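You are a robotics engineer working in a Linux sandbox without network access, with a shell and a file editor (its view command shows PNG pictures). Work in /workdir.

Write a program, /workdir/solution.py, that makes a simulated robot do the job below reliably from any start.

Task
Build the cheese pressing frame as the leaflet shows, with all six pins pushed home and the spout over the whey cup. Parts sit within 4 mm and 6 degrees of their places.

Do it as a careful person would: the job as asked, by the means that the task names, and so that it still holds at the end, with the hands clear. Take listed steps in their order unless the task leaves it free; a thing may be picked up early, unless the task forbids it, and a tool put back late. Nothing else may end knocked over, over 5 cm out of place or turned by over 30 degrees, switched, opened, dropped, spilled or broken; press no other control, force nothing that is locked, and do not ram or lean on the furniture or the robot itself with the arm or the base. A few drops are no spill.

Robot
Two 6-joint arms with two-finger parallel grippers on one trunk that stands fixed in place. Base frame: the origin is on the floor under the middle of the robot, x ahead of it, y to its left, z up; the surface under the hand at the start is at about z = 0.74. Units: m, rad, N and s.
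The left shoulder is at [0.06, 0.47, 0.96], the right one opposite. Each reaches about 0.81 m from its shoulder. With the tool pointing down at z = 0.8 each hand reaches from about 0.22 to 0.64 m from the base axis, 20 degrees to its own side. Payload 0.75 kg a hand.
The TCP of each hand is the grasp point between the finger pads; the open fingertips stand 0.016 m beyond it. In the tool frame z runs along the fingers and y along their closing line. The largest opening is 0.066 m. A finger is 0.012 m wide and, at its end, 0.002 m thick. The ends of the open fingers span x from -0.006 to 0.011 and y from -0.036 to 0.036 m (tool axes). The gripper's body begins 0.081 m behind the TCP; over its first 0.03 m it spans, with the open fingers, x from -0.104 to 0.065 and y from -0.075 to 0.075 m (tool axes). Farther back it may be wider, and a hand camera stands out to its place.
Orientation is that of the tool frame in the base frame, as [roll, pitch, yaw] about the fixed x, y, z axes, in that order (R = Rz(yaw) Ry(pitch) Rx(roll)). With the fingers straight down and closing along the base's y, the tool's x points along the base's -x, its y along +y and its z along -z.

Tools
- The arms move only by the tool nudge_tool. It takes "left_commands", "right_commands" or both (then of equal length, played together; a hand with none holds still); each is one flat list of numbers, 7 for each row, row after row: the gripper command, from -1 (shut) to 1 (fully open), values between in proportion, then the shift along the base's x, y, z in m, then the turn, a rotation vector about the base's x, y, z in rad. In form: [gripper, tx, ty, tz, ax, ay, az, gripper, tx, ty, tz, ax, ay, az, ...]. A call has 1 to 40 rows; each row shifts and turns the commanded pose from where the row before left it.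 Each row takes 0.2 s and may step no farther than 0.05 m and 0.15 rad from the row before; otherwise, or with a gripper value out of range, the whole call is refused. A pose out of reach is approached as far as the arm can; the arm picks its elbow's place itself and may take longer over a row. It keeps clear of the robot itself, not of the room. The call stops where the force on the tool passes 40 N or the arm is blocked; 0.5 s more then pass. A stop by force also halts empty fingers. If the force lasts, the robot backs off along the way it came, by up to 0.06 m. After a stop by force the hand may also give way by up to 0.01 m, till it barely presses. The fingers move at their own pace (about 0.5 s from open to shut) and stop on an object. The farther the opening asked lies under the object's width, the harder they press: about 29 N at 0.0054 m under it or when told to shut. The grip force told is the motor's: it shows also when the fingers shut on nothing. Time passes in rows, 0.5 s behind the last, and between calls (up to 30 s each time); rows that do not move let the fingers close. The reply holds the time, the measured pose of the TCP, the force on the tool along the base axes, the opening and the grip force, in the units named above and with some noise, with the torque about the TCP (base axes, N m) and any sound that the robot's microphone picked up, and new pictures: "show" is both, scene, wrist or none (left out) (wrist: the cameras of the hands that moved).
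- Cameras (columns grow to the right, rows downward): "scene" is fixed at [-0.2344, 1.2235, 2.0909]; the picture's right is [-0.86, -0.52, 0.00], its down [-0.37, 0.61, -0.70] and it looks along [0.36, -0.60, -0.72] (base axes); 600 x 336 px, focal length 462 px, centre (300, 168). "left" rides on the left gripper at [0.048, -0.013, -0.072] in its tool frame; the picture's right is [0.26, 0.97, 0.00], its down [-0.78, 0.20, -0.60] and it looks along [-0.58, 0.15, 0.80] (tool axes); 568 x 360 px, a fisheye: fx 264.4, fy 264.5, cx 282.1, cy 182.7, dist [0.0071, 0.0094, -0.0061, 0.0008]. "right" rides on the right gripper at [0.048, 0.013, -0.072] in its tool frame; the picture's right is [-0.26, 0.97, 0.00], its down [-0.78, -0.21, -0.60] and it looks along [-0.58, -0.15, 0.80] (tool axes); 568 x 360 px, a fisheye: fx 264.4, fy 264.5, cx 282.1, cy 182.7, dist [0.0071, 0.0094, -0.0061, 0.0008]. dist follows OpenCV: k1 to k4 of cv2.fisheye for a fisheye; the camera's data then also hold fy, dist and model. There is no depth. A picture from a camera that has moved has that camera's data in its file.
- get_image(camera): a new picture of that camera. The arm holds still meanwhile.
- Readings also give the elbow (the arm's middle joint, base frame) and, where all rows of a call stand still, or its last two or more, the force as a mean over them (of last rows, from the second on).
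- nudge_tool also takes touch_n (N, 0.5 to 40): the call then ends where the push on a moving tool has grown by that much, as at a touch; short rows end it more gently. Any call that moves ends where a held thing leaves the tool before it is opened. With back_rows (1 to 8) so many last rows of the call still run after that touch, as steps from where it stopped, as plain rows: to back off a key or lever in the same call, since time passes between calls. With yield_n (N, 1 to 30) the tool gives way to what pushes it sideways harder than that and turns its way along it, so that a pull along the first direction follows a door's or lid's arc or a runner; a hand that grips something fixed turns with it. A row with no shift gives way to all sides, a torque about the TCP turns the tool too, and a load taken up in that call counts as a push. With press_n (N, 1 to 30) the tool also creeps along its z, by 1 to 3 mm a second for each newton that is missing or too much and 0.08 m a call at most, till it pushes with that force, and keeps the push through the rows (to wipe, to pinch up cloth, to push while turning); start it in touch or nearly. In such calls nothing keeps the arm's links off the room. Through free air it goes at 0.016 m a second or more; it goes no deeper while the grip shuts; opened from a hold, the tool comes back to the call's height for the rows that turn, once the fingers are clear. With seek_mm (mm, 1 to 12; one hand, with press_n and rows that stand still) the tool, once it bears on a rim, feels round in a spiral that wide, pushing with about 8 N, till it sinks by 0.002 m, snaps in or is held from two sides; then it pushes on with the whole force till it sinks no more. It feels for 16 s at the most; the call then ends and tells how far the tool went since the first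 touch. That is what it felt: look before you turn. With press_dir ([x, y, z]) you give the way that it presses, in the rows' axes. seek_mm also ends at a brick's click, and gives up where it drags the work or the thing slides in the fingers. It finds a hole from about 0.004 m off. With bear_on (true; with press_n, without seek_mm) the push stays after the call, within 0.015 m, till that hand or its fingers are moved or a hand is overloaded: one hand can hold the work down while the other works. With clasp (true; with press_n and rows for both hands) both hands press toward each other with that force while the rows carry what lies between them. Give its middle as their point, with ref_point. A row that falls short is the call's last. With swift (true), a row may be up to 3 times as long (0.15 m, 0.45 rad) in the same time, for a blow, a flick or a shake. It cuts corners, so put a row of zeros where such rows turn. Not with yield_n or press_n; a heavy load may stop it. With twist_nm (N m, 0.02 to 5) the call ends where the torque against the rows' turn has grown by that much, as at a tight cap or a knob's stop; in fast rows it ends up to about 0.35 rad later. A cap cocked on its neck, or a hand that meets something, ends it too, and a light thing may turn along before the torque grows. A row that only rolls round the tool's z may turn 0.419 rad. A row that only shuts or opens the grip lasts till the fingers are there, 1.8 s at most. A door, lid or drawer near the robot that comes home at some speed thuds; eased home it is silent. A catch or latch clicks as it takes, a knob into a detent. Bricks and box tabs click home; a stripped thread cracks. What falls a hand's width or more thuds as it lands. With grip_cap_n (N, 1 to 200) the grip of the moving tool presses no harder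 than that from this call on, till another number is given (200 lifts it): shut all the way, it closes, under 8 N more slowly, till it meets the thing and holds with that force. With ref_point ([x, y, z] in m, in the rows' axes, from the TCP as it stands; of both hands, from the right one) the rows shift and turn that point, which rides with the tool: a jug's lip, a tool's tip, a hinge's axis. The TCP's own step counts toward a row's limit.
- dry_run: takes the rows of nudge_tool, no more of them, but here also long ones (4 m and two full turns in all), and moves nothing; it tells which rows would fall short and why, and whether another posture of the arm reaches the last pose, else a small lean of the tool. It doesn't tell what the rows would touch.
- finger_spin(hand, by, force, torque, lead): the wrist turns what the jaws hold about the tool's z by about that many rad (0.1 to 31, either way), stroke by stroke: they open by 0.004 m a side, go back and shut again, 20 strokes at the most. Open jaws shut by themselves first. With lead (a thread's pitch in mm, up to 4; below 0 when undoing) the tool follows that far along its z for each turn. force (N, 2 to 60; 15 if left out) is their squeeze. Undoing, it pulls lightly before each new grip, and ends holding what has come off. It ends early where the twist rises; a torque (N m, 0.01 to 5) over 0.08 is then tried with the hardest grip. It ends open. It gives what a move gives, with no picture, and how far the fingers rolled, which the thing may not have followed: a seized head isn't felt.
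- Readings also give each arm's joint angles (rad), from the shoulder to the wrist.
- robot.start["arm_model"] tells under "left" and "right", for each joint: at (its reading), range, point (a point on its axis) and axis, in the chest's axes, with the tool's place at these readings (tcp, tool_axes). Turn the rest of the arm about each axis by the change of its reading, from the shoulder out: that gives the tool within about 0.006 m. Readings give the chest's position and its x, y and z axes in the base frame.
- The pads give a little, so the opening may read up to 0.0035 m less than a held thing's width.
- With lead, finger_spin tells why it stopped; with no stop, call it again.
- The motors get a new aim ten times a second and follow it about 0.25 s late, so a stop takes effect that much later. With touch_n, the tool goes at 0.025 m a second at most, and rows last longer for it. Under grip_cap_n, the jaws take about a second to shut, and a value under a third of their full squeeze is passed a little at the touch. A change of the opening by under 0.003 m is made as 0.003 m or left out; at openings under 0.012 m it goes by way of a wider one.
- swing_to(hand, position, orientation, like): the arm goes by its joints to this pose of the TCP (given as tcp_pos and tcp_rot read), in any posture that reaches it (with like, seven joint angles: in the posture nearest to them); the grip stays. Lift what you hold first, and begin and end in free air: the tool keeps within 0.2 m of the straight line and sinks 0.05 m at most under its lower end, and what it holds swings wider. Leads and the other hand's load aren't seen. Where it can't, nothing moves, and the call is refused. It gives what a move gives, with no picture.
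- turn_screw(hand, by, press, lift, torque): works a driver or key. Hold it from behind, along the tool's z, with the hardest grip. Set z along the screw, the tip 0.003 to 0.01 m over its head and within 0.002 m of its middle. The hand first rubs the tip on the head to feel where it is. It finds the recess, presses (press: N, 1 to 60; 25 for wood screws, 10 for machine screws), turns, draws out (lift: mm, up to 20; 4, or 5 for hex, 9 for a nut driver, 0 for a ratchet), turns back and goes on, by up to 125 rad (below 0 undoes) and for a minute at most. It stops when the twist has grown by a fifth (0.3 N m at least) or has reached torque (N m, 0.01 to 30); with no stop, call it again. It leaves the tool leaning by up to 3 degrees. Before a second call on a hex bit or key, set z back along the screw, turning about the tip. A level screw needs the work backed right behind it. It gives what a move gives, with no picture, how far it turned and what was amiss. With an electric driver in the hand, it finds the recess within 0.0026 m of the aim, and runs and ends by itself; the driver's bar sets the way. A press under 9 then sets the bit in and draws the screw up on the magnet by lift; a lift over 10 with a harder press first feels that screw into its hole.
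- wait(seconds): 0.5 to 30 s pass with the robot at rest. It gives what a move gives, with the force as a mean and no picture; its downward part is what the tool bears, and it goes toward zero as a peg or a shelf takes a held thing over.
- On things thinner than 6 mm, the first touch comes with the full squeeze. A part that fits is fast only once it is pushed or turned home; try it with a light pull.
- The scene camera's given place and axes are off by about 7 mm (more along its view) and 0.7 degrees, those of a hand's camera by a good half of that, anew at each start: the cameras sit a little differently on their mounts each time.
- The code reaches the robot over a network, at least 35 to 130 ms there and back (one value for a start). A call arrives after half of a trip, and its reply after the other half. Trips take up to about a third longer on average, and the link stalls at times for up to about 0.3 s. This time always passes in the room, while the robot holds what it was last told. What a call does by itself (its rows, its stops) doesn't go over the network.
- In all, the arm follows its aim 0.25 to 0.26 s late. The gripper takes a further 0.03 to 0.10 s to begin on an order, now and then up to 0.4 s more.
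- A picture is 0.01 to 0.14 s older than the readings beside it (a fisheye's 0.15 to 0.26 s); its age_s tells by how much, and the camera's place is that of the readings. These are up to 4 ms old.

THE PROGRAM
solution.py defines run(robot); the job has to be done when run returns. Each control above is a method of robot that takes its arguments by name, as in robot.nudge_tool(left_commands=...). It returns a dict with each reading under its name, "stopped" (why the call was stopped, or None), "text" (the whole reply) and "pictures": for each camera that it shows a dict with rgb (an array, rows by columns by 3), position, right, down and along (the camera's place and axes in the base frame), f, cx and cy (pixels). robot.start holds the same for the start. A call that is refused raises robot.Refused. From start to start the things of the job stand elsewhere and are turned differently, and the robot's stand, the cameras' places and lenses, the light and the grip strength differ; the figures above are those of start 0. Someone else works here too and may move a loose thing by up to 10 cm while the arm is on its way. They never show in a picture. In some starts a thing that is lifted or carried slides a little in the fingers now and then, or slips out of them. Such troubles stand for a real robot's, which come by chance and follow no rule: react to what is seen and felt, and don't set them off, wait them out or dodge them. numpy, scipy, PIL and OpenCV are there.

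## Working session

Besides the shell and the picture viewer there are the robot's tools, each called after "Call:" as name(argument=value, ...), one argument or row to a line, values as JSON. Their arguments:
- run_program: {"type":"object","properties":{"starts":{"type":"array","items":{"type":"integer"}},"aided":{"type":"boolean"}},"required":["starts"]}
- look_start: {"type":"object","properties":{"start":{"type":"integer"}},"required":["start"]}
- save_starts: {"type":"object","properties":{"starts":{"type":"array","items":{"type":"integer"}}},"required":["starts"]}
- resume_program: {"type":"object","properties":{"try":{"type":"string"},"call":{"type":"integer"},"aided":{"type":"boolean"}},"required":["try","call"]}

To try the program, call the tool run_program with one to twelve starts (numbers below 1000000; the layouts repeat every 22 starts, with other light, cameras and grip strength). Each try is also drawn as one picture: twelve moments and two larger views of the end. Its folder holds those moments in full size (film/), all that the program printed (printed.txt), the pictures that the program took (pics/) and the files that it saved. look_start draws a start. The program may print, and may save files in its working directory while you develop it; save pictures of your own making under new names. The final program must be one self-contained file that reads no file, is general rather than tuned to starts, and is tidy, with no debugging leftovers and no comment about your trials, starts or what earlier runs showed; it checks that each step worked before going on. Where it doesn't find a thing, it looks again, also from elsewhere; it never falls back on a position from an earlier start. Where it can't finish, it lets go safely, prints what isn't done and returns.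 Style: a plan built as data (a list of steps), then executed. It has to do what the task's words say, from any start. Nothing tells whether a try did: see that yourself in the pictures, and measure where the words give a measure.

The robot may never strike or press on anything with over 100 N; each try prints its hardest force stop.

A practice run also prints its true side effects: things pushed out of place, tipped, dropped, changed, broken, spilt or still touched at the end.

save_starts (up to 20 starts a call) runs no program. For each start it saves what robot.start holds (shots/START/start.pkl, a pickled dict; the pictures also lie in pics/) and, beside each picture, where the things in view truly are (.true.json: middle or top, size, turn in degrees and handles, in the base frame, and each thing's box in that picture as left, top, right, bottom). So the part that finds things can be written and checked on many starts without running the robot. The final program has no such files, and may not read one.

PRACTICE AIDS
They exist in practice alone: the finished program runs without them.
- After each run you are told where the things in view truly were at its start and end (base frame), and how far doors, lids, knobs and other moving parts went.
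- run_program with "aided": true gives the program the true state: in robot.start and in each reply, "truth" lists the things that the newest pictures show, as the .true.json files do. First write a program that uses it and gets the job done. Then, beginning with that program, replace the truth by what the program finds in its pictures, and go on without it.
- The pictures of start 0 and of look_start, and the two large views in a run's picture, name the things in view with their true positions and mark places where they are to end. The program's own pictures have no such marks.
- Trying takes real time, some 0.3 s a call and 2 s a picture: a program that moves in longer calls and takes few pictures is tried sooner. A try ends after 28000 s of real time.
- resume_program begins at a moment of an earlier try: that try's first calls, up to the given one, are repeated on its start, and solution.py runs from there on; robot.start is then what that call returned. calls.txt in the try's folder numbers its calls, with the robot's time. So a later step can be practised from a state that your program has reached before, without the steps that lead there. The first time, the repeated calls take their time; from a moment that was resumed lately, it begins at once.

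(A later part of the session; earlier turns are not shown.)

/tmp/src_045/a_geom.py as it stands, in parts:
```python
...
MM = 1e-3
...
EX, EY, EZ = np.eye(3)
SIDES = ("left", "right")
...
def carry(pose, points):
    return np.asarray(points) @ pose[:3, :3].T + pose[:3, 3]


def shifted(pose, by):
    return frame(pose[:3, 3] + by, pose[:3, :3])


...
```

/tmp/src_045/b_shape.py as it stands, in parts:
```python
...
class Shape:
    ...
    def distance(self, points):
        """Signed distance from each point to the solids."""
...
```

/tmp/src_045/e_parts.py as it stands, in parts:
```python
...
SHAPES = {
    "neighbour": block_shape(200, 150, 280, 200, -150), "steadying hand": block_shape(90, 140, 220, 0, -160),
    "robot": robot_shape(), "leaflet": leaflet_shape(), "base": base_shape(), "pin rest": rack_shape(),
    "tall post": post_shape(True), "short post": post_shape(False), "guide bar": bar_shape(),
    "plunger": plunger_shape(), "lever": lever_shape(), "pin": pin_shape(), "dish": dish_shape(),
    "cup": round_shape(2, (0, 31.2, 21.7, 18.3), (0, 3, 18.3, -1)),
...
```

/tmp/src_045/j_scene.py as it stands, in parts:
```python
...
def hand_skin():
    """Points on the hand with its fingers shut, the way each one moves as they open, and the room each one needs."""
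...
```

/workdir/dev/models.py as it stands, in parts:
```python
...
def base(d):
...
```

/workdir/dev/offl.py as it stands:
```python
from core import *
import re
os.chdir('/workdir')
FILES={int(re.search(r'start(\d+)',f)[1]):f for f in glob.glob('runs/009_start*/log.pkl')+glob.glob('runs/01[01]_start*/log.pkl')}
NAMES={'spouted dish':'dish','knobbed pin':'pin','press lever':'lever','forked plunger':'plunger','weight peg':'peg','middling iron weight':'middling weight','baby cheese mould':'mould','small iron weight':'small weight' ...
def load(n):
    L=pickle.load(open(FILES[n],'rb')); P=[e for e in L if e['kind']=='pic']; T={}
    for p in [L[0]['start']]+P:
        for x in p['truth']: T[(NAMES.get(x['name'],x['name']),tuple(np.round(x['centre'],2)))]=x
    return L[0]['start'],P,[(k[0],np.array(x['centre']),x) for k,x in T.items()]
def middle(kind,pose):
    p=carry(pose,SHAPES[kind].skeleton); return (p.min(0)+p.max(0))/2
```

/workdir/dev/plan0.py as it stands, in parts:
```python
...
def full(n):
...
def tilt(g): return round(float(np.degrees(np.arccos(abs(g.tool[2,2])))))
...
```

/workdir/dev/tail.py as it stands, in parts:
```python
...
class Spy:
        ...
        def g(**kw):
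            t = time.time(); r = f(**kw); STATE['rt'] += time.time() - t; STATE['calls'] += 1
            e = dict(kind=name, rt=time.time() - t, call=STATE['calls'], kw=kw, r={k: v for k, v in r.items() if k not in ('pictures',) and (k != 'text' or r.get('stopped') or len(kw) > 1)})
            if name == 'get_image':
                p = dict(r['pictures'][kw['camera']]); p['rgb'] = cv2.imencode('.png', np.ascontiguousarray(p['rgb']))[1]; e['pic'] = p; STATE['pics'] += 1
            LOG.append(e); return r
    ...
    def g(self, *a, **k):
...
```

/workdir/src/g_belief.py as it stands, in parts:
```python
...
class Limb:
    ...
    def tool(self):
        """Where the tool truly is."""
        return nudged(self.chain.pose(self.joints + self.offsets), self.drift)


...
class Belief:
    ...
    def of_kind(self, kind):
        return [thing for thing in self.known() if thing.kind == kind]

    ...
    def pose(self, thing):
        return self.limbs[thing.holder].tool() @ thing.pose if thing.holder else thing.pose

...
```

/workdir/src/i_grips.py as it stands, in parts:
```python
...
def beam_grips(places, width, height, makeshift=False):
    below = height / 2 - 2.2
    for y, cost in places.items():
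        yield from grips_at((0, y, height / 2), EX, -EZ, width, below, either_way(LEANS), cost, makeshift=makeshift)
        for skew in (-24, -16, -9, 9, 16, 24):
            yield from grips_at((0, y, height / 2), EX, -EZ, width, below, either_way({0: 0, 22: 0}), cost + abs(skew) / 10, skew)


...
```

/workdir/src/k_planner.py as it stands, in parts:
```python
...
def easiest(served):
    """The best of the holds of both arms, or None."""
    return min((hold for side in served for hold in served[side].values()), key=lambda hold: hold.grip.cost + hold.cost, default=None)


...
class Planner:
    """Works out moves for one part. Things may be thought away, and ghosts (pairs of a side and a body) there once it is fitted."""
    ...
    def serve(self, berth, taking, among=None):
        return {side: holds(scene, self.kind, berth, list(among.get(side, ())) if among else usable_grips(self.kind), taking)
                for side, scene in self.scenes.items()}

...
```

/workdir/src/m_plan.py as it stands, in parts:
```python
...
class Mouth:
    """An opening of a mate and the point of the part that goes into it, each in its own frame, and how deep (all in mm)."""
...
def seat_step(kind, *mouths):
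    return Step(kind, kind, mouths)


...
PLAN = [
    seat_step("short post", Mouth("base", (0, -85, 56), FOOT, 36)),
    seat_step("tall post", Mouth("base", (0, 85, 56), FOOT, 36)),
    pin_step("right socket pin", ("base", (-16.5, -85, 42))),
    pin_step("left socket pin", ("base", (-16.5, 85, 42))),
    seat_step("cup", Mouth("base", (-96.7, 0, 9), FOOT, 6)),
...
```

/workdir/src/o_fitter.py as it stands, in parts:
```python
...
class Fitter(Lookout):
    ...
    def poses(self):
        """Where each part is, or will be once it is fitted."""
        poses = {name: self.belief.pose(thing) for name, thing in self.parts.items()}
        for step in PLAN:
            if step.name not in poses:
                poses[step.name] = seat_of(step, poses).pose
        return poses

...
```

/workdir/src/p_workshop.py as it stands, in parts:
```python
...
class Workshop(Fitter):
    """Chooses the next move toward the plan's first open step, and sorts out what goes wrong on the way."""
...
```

View /workdir/v/b.png

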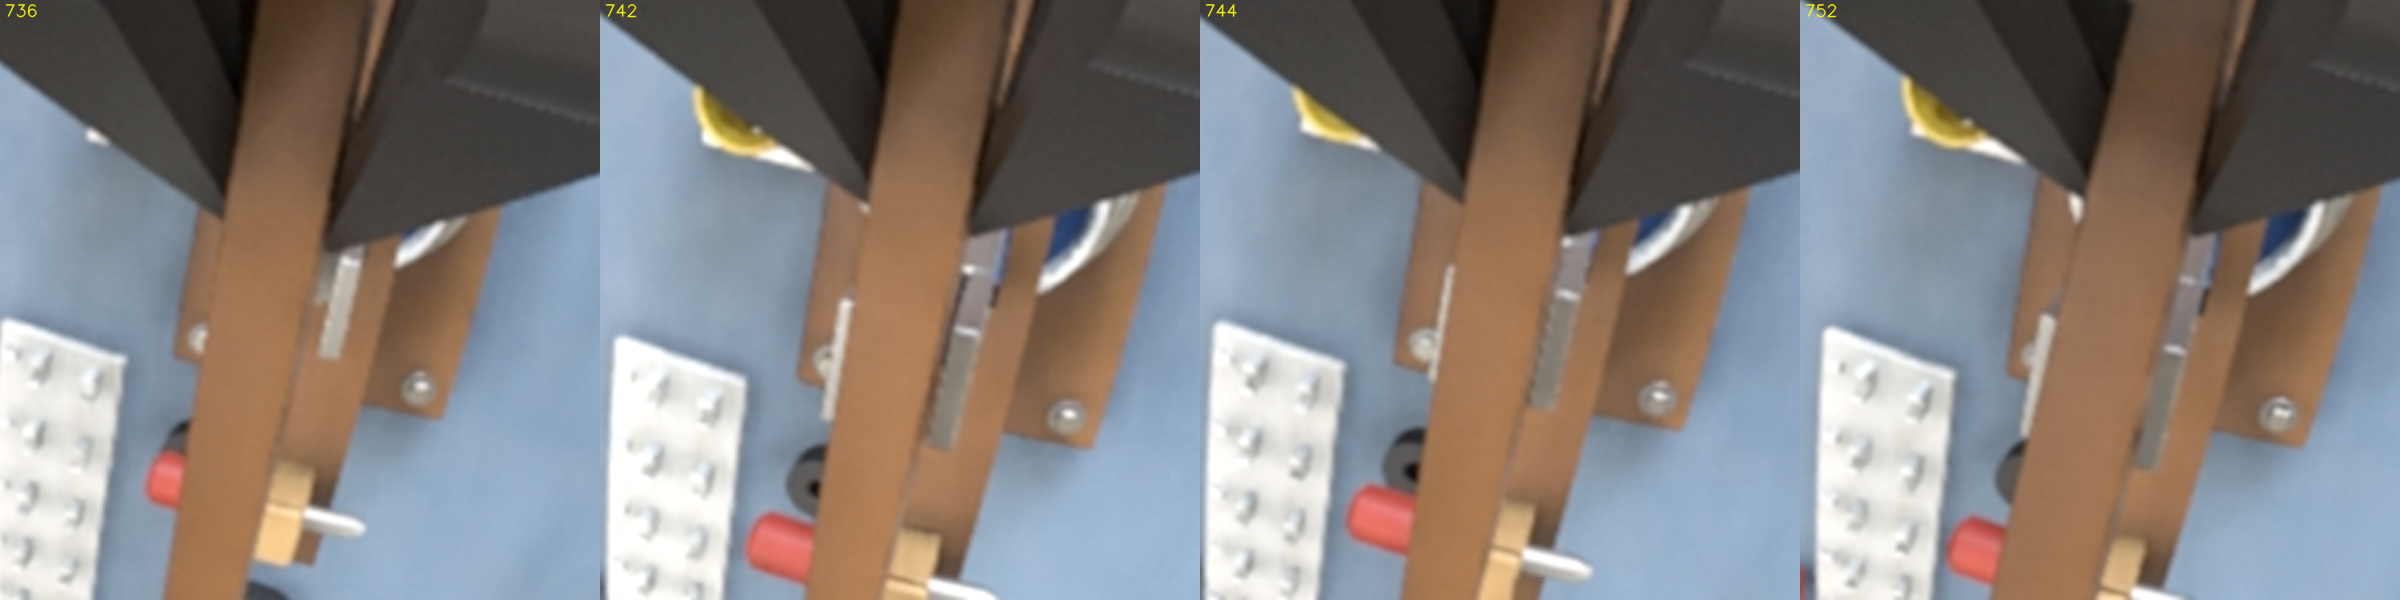

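View /workdir/v/a.png

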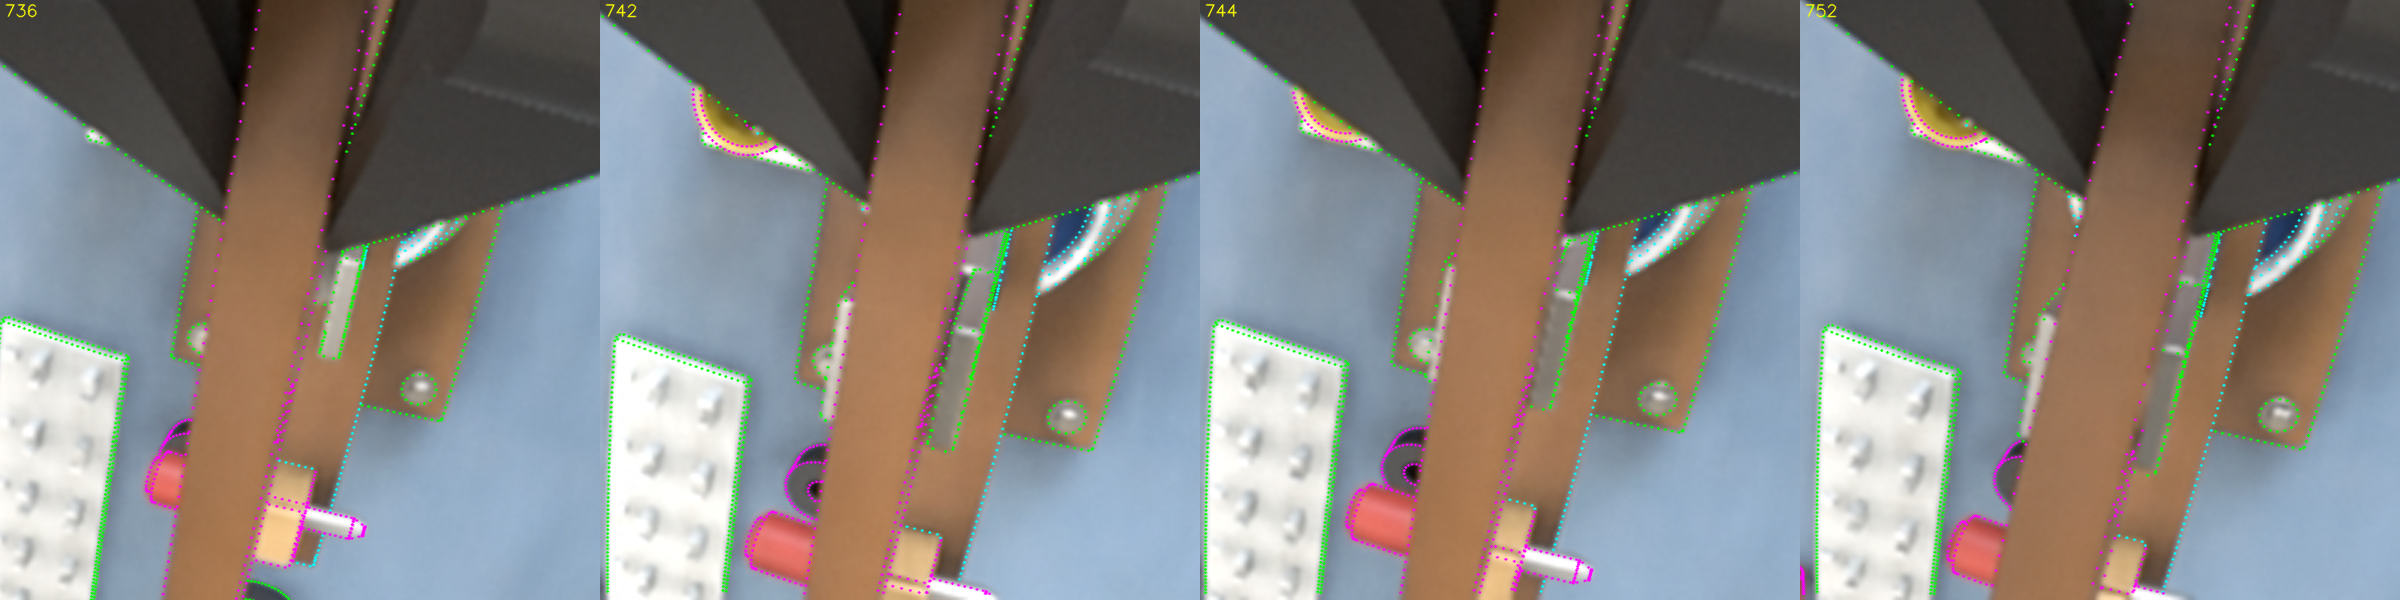

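```bash
cd /workdir; cat src/f_arm.py; cat dev/plan1.py; python - <<'E'
import json,glob
out=[]
for f in sorted(glob.glob('shots/*/pics/*scene*.true.json')):
    n=int(f.split('/')[1])
    if n<22:
        d=json.load(open(f)); d=d if isinstance(d,list) else d.get('things',d)
        for t in d:
            if 'base' in t.get('name',''): out.append((n,t.get('middle') or t.get('top')))
print(sorted(out))
E
```

```text
# ---------------------------------------------------------------- the arms

class Chain:
    """Kinematics of one arm."""

    LOW = np.array([-1.9, -1.2, 0.44, -2.9, 0.13, -2.93])
    HIGH = np.array([1.9, 1.212, 2.85, 2.9, 2.12, 2.93])
    EASE = np.array([0.3, 0.16, 0.49, 0.4, 0.54, 0.25])
    UPPER, FORE, HAND = np.array([0.0595, 0, 0.3]), 0.3, 0.1998
    CRANK = np.arctan2(UPPER[0], UPPER[2])

    def __init__(self, side, chest):
        self.sign = 1 if side == "right" else -1
        self.shoulder = np.array([0.06, -0.47 * self.sign, 0]) + chest

    def links(self, joints):
        """Tool poses, elbows and wrists for rows of joint angles."""
        q = np.atleast_2d(joints)
        upper = rz(self.sign * q[:, 0]) @ ry(q[:, 1])
        fore = upper @ ry(q[:, 2])
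        elbow = self.shoulder + upper @ self.UPPER
        wrist = elbow + fore[:, :, 2] * self.FORE
        poses = np.tile(np.eye(4), (len(q), 1, 1))
        poses[:, :3, :3] = fore @ rz(self.sign * q[:, 3]) @ ry(q[:, 4]) @ rz(self.sign * q[:, 5])
        poses[:, :3, 3] = wrist + poses[:, :3, 2] * self.HAND
        return poses, elbow, wrist

    def pose(self, joints):
        return self.links(joints)[0][0]

    def jacobian(self, joints):
        poses = self.links(joints + np.vstack([np.zeros(6), 1e-6 * np.eye(6)]))[0]
        return np.array([step_to(poses[0], pose) for pose in poses[1:]]).T / 1e-6

    def solve(self, poses):
        """Joint angles for tool poses, with the elbow up and the wrist bent forward. Out of reach, the arm is straight."""
        poses = np.reshape(poses, (-1, 4, 4))
        wrist = poses[:, :3, 3] - poses[:, :3, 2] * self.HAND - self.shoulder
        span, upper = np.linalg.norm(wrist, axis=1), np.linalg.norm(self.UPPER)
        bend = np.arccos(np.clip((span ** 2 - upper ** 2 - self.FORE ** 2) / (2 * upper * self.FORE), -1, 1))
        swing = np.arctan2(wrist[:, 1], wrist[:, 0])
        lean = (np.arctan2(np.hypot(wrist[:, 0], wrist[:, 1]), wrist[:, 2])
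                - np.arctan2(self.FORE * np.sin(bend), upper + self.FORE * np.cos(bend)))
        m = (rz(swing) @ ry(lean + bend)).transpose(0, 2, 1) @ poses[:, :3, :3]
        return np.column_stack([self.sign * swing, lean - self.CRANK, bend + self.CRANK,
                                self.sign * np.arctan2(m[:, 1, 2], m[:, 0, 2]), np.arccos(np.clip(m[:, 2, 2], -1, 1)),
                                self.sign * np.arctan2(m[:, 2, 1], -m[:, 2, 0])])

    def strain(self, joints, margin=0.0):
        """A cost that grows toward the joints' limits, a straight elbow and a straight wrist; infinite beyond them."""
        room = np.minimum(joints - self.LOW, self.HIGH - joints) + margin * self.EASE / self.EASE[1]
        return np.where((room > 0).all(-1), (np.clip(1 - room / self.EASE, 0, 1) ** 2).sum(-1), np.inf)

    def near(self, pose, joints):
        """The joint angles for a pose that is close to that of the given ones."""
        scale = np.array([1, 1, 1, 0.15, 0.15, 0.15])
        for _ in range(4):
            jacobian, miss = self.jacobian(joints) * scale[:, None], step_to(self.pose(joints), pose) * scale
            joints = joints + np.linalg.solve(jacobian.T @ jacobian + 1e-4 * np.eye(6), jacobian.T @ miss)
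        return joints
# offline plan-level flow with teleporting skills
from plan0 import *
class Fake(Workshop):
    def __init__(s,b): s.belief=b; s.parts={'base':b.of_kind('base')[0]}; s.hands={}; s.out=[]
    def find(s,*a): pass
    def recover(s): s.out.append('!!')
    def next_move(s,step):
        m=super().next_move(step); s.m=m; return m
    def take(s,t,pick,berth=None):
        t.pose=inverse(pick.grip.tool); t.holder=pick.side; t.grip=pick.grip; s.out.append(f"{t.kind[:2]}{pick.side[0].upper()}{'>' if s.m.spot else ''}{s.m.cost if s.m.thing is t else pick.cost+pick.grip.cost:.1f}")
    def put(s,t,spot): t.pose=spot.pose; t.holder=None; s.belief.lay_pins()
    def fit(s,t,step):
        if t.kind=='lever': s.out.append(f'(y{t.grip.tool[1,3]*1e3:.0f},z{t.grip.tool[1,2]:.1f},x{t.grip.tool[1,0]:.1f})')
        s.release(t,step)
    def inspect(s,*a,**k): pass
    def steady(s,t):
        l=s.belief.limbs['right']; l.joints=l.chain.solve(s.seat(RAISED).pose@t.grip.tool)[0]-l.offsets; l.gap=0.01; s.out.append(f'(H y{t.grip.tool[1,3]*1e3:.0f},z{t.grip.tool[1,2]:.1f},x{t.grip.tool[1,0]:.1f},s{l.chain.strain(l.joints):.1f})')
    def lower(s,t,step): s.release(t,step)
    def release(s,t,step): t.holder=None; t.pose=s.seat(step).pose; t.fitted=True; s.parts[step.name]=t
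if __name__=='__main__':
  for n in map(int,sys.argv[1:]):
    b=full(n); s=Fake(b); s.TRIES=5; t0=time.time()
    try:
        with contextlib.redirect_stdout(None): s.work()
    except Hopeless as e: s.out.append(str(e))
    print(n,' '.join(s.out),round(time.time()-t0),flush=True)
[]
```

```bash
cd /workdir; cat src/g_belief.py | sed -n 1,175p
```

```text
# ---------------------------------------------------------------- what is known

@dataclass(eq=False)
class Thing:
    """A part. Its pose is in the base frame, or in the tool's frame while a hand holds it. A fitted one rests on its mates."""
    kind: str
    pose: np.ndarray
    slot: slice
    holder: str = None
    grip: object = None
    fitted: bool = False
    lost: bool = False
    sightings: int = 0

    @property
    def shape(self):
        return SHAPES[self.kind]


class Limb:
    """An arm's readings and the estimated errors that lie between them and the true poses."""

    OFFSETS = np.diag(np.array([0.02, 0.012, 0.015, 0.035, 0.035, 0.06]) ** 2)
    DRIFT = spread(1.3 * MM, 0.3 * DEG)
    MOUNT = spread(3.5 * MM, 0.35 * DEG)

    def __init__(self, side, start, claim):
        self.side, self.chain = side, Chain(side, np.array(start["chest position"]))
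        self.offsets, self.drift = np.zeros(6), np.zeros(6)
        self.slots = claim(self.OFFSETS), claim(self.DRIFT), claim(self.MOUNT)
        self.joints, self.gap = self.read(start)
        self.mount = inverse(self.chain.pose(self.joints)) @ View(start["pictures"][side]).pose
        self.table_tone = np.array([-0.31, 0.03, 5.1])
        self.anchors = 0        # the pictures that have tied this arm's camera to the base plate

    def read(self, reply):
        """The joint angles that agree best with the readings of the joints and of the tool's pose, and the jaws' opening."""
        roll, pitch, yaw = reply[self.side + "_tcp_rot"]
        pose = frame(reply[self.side + "_tcp_pos"], rz(yaw) @ ry(pitch) @ rx(roll))
        joints = np.delete(reply[self.side + "_joint angles"], 2)
        weights = 0.55e-3 / np.repeat([0.25 * MM, 1e-3], 3)
        jacobian, miss = self.chain.jacobian(joints) * weights[:, None], step_to(self.chain.pose(joints), pose) * weights
        return joints + np.linalg.solve(jacobian.T @ jacobian + np.eye(6), jacobian.T @ miss), reply[self.side + "_finger_gap"]

    def tool(self):
        """Where the tool truly is."""
        return nudged(self.chain.pose(self.joints + self.offsets), self.drift)


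class Table:
    """A map of where the bare table top has been seen, and the fixtures that follow from it."""

    CELL = 5 * MM

    def __init__(self):
        self.xs, self.ys = np.arange(0.08, 1.1, self.CELL), np.arange(-0.9, 0.9, self.CELL)
        self.grid = np.stack(np.meshgrid(self.xs, self.ys, [TABLE], indexing="ij"), -1)[:, :, 0]
        self.seen, self.bare = (np.zeros(self.grid.shape[:2], bool) for _ in range(2))
        self.fixtures, self.beyond, self.top = [Body(SHAPES["leaflet"], frame([0.58, 0, TABLE]))], [], None

    def place_fixtures(self, base):
        """The leaflet's stand is the gap in the table top behind the base."""
        evidence = np.where(self.bare, 1, -0.6 * self.seen).astype(np.float32)
        stand = np.ones((26, 92), np.float32)
        stand[4:, 4:-4] = -1
        scores = cv2.filter2D(evidence, -1, stand, anchor=(46, 4), borderType=cv2.BORDER_CONSTANT)
        offset = self.grid - base
        scores[(np.abs(offset[..., 0] - 0.24) > 0.1) | (np.abs(offset[..., 1]) > 0.22)] = -np.inf
        corner = self.grid[np.unravel_index(np.argmax(scores), scores.shape)]
        self.fixtures = [Body(SHAPES["leaflet"], frame(corner))]

    def outline(self, things):
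        """The top reaches at least as far as the things on it, and on while whole lines of cells are bare.

        Beyond its right end stands a neighbour's work.
        """
        points = np.vstack([carry(thing.pose, thing.shape.skeleton) for thing in things])
        rows, columns = (slice(index.min(), index.max() + 1) for index in self.cells(points[points[:, 0] < 0.72]))

        def widened(span, shares):
            ends = []
            for start, way in ((span.start, -1), (span.stop - 1, 1)):
                beyond = shares[start::way][1:]
                clear = (beyond > 0.85) & (np.minimum.accumulate(beyond) > 0.4)
                ends.append(start + way * (np.flatnonzero(clear).max(initial=-1) + 1))
            return slice(ends[0], ends[1] + 1)

        rows, columns = widened(rows, self.bare[:, columns].mean(1)), widened(columns, self.bare[rows].mean(0))
        self.top = np.zeros(self.bare.shape, np.uint8)
        self.top[rows, columns] = 1
        self.beyond = [Body(SHAPES["neighbour"], frame([0.53, self.ys[columns.start] - 0.02, TABLE]))]

    def cells(self, points):
        index = np.rint((points[..., :2] - self.grid[0, 0, :2]) / self.CELL).astype(int)
        return np.clip(index[..., 0], 0, len(self.xs) - 1), np.clip(index[..., 1], 0, len(self.ys) - 1)


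class Belief:
    """An extended Kalman filter over the errors of both arms and the poses of all things."""

    FLOOR = spread(0.15 * MM, 0.15 * DEG)

    def __init__(self, start):
        self.cov = np.zeros((0, 0))
        self.limbs = {side: Limb(side, start, self._claim) for side in SIDES}
        self.things, self.hints, self.table = [], [], Table()
        self.rng = np.random.default_rng(0)

    def _claim(self, cov):
        size = len(self.cov)
        self.cov = np.pad(self.cov, (0, 6))
        self.cov[size:, size:] = cov
        return slice(size, size + 6)

    def add(self, kind, pose, cov):
        """Enters a thing that has been found. It takes the place of the nearest lost one of its kind."""
        lost = [thing for thing in self.things if thing.kind == kind and thing.lost]
        if not lost:
            self.things.append(Thing(kind, pose, self._claim(cov)))
            return self.things[-1]
        thing = min(lost, key=lambda thing: np.linalg.norm(thing.pose[:3, 3] - pose[:3, 3]))
        thing.lost, thing.fitted, thing.sightings = False, False, 0
        self.restate(thing, pose, np.zeros((6, len(self.cov))), cov)
        return thing

    def known(self):
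        return [thing for thing in self.things if not thing.lost]

    def of_kind(self, kind):
        return [thing for thing in self.known() if thing.kind == kind]

    def missing(self, kind):
        return KINDS[kind].count - len(self.of_kind(kind))

    def occupied(self, kind, pose, others=()):
        """Whether a thing at this pose would lie deep in a known one."""
        core = carry(pose, KINDS[kind].core)
        bodies = [Body(thing.shape, self.pose(thing)) for thing in self.things
                  if not thing.lost and not (thing.kind in FIXED and kind in ("pin", "peg"))]
        for body in bodies + self.table.fixtures + list(others):
            distances = body.shape.distance(carry(inverse(body.pose), core))
            if (distances < 0).mean() > 0.25 or distances.min() < -6 * MM:
                return True
        return False

    def pose(self, thing):
        return self.limbs[thing.holder].tool() @ thing.pose if thing.holder else thing.pose

    def camera(self, side):
        return self.limbs[side].tool() @ self.limbs[side].mount

    def hand_bodies(self, side):
        limb = self.limbs[side]
        return [Body(finger_shape(limb.gap), limb.tool()), Body(PALM, limb.tool())]

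    # Slopes tell how a pose (as a step in the base frame) depends on the whole state.

    def tool_slopes(self, side, point=None):
        limb = self.limbs[side]
        slopes = np.zeros((6, len(self.cov)))
        slopes[:, limb.slots[0]], slopes[:, limb.slots[1]] = limb.chain.jacobian(limb.joints + limb.offsets), np.eye(6)
        return slopes if point is None else leverage(limb.tool()[:3, 3], point) @ slopes

    def camera_slopes(self, side, point):
        limb, slopes = self.limbs[side], self.tool_slopes(side, point)
        slopes[:, limb.slots[2]] = leverage(self.camera(side)[:3, 3], point) @ both(limb.tool()[:3, :3])
        return slopes

    def slopes(self, thing, point=None):
        origin = self.pose(thing)[:3, 3]
        slopes = self.tool_slopes(thing.holder, origin) if thing.holder else np.zeros((6, len(self.cov)))
        slopes[:, thing.slot] = both(self.limbs[thing.holder].tool()[:3, :3]) if thing.holder else np.eye(6)
        return slopes if point is None else leverage(origin, point) @ slopes
```

```bash
cd /workdir; cat dev/plan0.py; ls shots | head -50 | tr '\n' ' '; ls shots/0 shots/0/pics; python - <<'E'
import json,glob
out={}
for f in sorted(glob.glob('/workdir/shots/*/**/*.true.json',recursive=True)):
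    n=int(f.split('/')[3])
    d=json.load(open(f))
    if n==0: print(str(d)[:300])
    d=d if isinstance(d,list) else next(v for v in d.values() if isinstance(v,list))
    for t in d:
        if 'base' in str(t.get('name',t.get('what',''))): out[n%22]=(t.get('middle') or t.get('top'))[:2]
print(sorted(out.items()))
E
```

```text
from offl import *
def full(n):
    b,T=pickle.load(open(f'dev/bel{n}.pkl','rb')); b.table.beyond=[]
    off=[(t.kind,min((middle(t.kind,t.pose)-x[1] for x in T if x[0]==t.kind),key=np.linalg.norm)) for t in b.things if any(x[0]==t.kind for x in T)]
    m=np.median([o for k,o in off],0)
    for k,c,x in T:
        if k in KINDS and b.missing(k) and all(np.linalg.norm(middle(k,t.pose)-c-m)>0.02 for t in b.of_kind(k)):
            yaw=np.radians(x['yaw']+90*(x['tilt']!=90))
            b.add(k,KINDS[k].at(*(c+m)[:2],yaw),spread(MM,DEG))
    for t in b.of_kind('pin'):
        t.pose[2,3]-=min(0,carry(t.pose,t.shape.skeleton)[:,2].min()-TABLE)
    b.table.outline(b.known())
    return b
SEATS=[('short post',(0,-85,18.4),EZ,37),('tall post',(0,85,18.4),EZ,37),('pin',(-16.5,-85,40),-EX,40),('pin',(-16.5,85,40),-EX,40),('cup',(-96.7,0,1),EZ,6),('dish',(0,0,18.4),EZ,6),('mould',(0,0,22.4),EZ,16),('follower',(0,0,64.3),EZ,18),('guide bar',(0,0,133.2),EZ,80),('pin',(-10.6,-85,160.6),-EX,40),('pin',(-10.6,85,160.6),-EX,40),('plunger',(0,0,94.3),EZ,57),('lever',(0,0,187.5),EZ,26),('pin',(-10.6,85,199),-EX,40),('pin',(-9.7,0,198.3),-EX,40),('peg',(0,-150.2,193),EZ,15),('large weight',(0,-150.2,212),EZ,62),('middling weight',(0,-150.2,228),EZ,46),('small weight',(0,-150.2,244),EZ,30)]
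def tilt(g): return round(float(np.degrees(np.arccos(abs(g.tool[2,2])))))
if __name__=='__main__':
  for n in map(int,sys.argv[1:]):
    b=full(n); base=b.of_kind('base')[0]; out=[]; t0=time.time()
    for kind,at,way,depth in SEATS:
        things=[t for t in b.of_kind(kind) if not t.fitted]
        if not things: out.append(kind[:2]+'?'); continue
        seat=Berth(base.pose@frame(np.array(at)*MM),base.pose[:3,:3]@way,depth*MM,tuple(t for t in b.things if t.fitted or t is base))
        P=[Planner(b,t) for t in things]; fit_=P[0].fittings(seat)
        m=min((p.direct(fit_) for p in P),key=lambda m:m.cost)
        if m.cost>RELAY_COST+0.8:
            p=min(P,key=lambda p:min([h.cost+g.cost for s in p.picks for g,h in p.picks[s].items()],default=9)); m=min(m,p.relay(fit_),key=lambda m:m.cost)
        if m.pick is None: out.append(f"{kind[:3].upper()}:FAIL(p{sum(map(len,p.picks.values()))},f{sum(map(len,fit_.values()))})")
        else: out.append(f"{kind[:2]}{m.pick.side[0].upper()}{'>' if m.spot else ''}{m.cost:.1f}")
        m.thing.pose=seat.pose; m.thing.fitted=True
    print(n,' '.join(out),round(time.time()-t0),flush=True)
0 1 10 11 12 13 14 15 16 17 18 19 2 3 4 5 6 7 8 9 902 903 904 905 906 907 908 909 910 911 912 913 914 915 916 917 918 919 920 921 shots/0:
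pics
start.pkl

shots/0/pics:
000_left.json
000_left.png
000_left.true.json
000_right.json
000_right.png
000_right.true.json
000_scene.json
000_scene.png
000_scene.true.json
{'time_s': 0.0, 'things': [{'name': 'tall post', 'centre': [0.635, 0.468, 0.753], 'size': [0.026, 0.026, 0.195], 'yaw': 73.0, 'tilt': 90, 'foot_top_z': [0.74, 0.766], 'box': [368, 248, 381, 268]}, {'name': 'short post', 'centre': [0.543, 0.527, 0.753], 'size': [0.026, 0.026, 0.155], 'yaw': 86.0, 'ti
{'time_s': 0.0, 'things': [{'name': 'tall post', 'centre': [0.635, 0.468, 0.753], 'size': [0.026, 0.026, 0.195], 'yaw': 73.0, 'tilt': 90, 'foot_top_z': [0.74, 0.766]}, {'name': 'short post', 'centre': [0.543, 0.527, 0.753], 'size': [0.026, 0.026, 0.155], 'yaw': 86.0, 'tilt': 90, 'foot_top_z': [0.74,
{'time_s': 0.0, 'things': [{'name': 'tall post', 'centre': [0.635, 0.468, 0.753], 'size': [0.026, 0.026, 0.195], 'yaw': 73.0, 'tilt': 90, 'foot_top_z': [0.74, 0.766], 'box': [181, 192, 228, 226]}, {'name': 'short post', 'centre': [0.543, 0.527, 0.753], 'size': [0.026, 0.026, 0.155], 'yaw': 86.0, 'ti
[]
```

```bash
cd /workdir/dev; cat > t.py <<'E'
from plan0 import *
for n in range(22,42):
    b=full(n); base=b.of_kind('base')[0]
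    s=Workshop.__new__(Workshop); s.belief=b; s.parts={'base':base}
    P=s.poses()
    for st in PLAN[:12]:
        t=next(t for t in b.of_kind(st.kind) if not t.fitted); t.pose=P[st.name]; t.fitted=True; s.parts[st.name]=t
    lev=b.of_kind('lever')[0]
    st=seat_step("lever", Mouth("plunger", (0, -9.7, 118.8), (0, -9.7, 0), 37), Mouth("tall post", (0, -10.6, 194.6), (0, 74.4, 0), 17.3))
    seat=s.seat(st); seat=replace(seat,pose=shifted(seat.pose,0*EZ))
    pl=Planner(b,lev); out=[]
    for y in (20,30,38,46,56):
        G=list(beam_grips({y:0},10.8,20.6)); G=[g for g in G if not g.makeshift and SHAPES['lever'].distance(carry(g.tool, hand_skin()[0][~hand_skin()[1].any(1)])).min() > 5 * MM]
        H=pl.serve(seat,False,{k:G for k in SIDES})
        h=easiest(H); out.append(f"{y}:"+('--' if h is None else f"{h.side[0]}{h.cost+h.grip.cost:.1f}/{tilt(h.grip)}{'+' if h.grip.tool[1,0]>0 else '-'}"))
    print(n,np.round(base.pose[:2,3],3),' '.join(out),flush=True)
E
OMP_NUM_THREADS=1 python t.py
```

```text
22 [0.482 0.145] 20:-- 30:l0.1/22- 38:l0.1/22+ 46:l0.1/22+ 56:l0.1/22+
23 [0.532 0.059] 20:-- 30:l1.6/50- 38:l1.6/50- 46:l1.7/43- 56:l2.5/43-
24 [0.48 0.2 ] 20:l2.7/0+ 30:l0.1/22- 38:l0.0/12- 46:l0.0/12- 56:l0.0/12-
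25 [0.481 0.096] 20:-- 30:l0.2/30- 38:l0.1/30- 46:l0.1/30- 56:l0.3/30+
26 [ 0.478 -0.003] 20:-- 30:l1.4/43- 38:l1.1/43- 46:l1.1/43- 56:r0.9/37-
27 [0.425 0.202] 20:l2.2/0+ 30:l0.1/22- 38:l0.0/12+ 46:l0.0/12+ 56:l0.0/12+
28 [0.478 0.1  ] 20:-- 30:l0.2/30- 38:l0.1/30+ 46:l0.1/30+ 56:l0.2/22+
29 [0.431 0.148] 20:l2.8/0+ 30:l0.1/22- 38:l0.0/12- 46:l0.0/12- 56:l0.0/12-
30 [0.434 0.104] 20:-- 30:l0.1/22- 38:l0.1/22+ 46:l0.1/22+ 56:l0.1/22+
31 [0.43  0.204] 20:l2.2/0+ 30:l0.1/22- 38:l0.0/12+ 46:l0.0/12+ 56:l0.0/12+
32 [0.434 0.056] 20:-- 30:l0.2/30+ 38:l0.1/22- 46:l0.1/22- 56:l0.1/22+
33 [0.429 0.049] 20:-- 30:l0.2/30+ 38:l0.1/22- 46:l0.1/22- 56:l0.1/22+
34 [0.425 0.152] 20:l2.5/0+ 30:l0.1/22- 38:l0.0/12+ 46:l0.0/12+ 56:l0.0/12+
35 [ 0.427 -0.054] 20:r2.2/0+ 30:r1.1/12- 38:r0.4/12- 46:r0.0/12+ 56:r0.0/12+
36 [0.436 0.141] 20:l3.6/0+ 30:l0.1/22- 38:l0.1/22+ 46:l0.1/22+ 56:l0.1/22+
37 [0.475 0.149] 20:-- 30:l0.1/22- 38:l0.1/22+ 46:l0.1/22+ 56:l0.0/12-
38 [0.476 0.2  ] 20:l2.7/0+ 30:l0.1/22- 38:l0.0/12- 46:l0.0/12- 56:l0.0/12-
39 [0.38  0.051] 20:-- 30:l0.1/22- 38:l0.1/22+ 46:l0.1/22+ 56:l0.0/12-
40 [0.431 0.151] 20:l2.7/0+ 30:l0.1/22- 38:l0.0/12- 46:l0.0/12- 56:l0.0/12+
41 [0.435 0.15 ] 20:l3.0/0+ 30:l0.1/22- 38:l0.0/12- 46:l0.0/12- 56:l0.0/12-
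```

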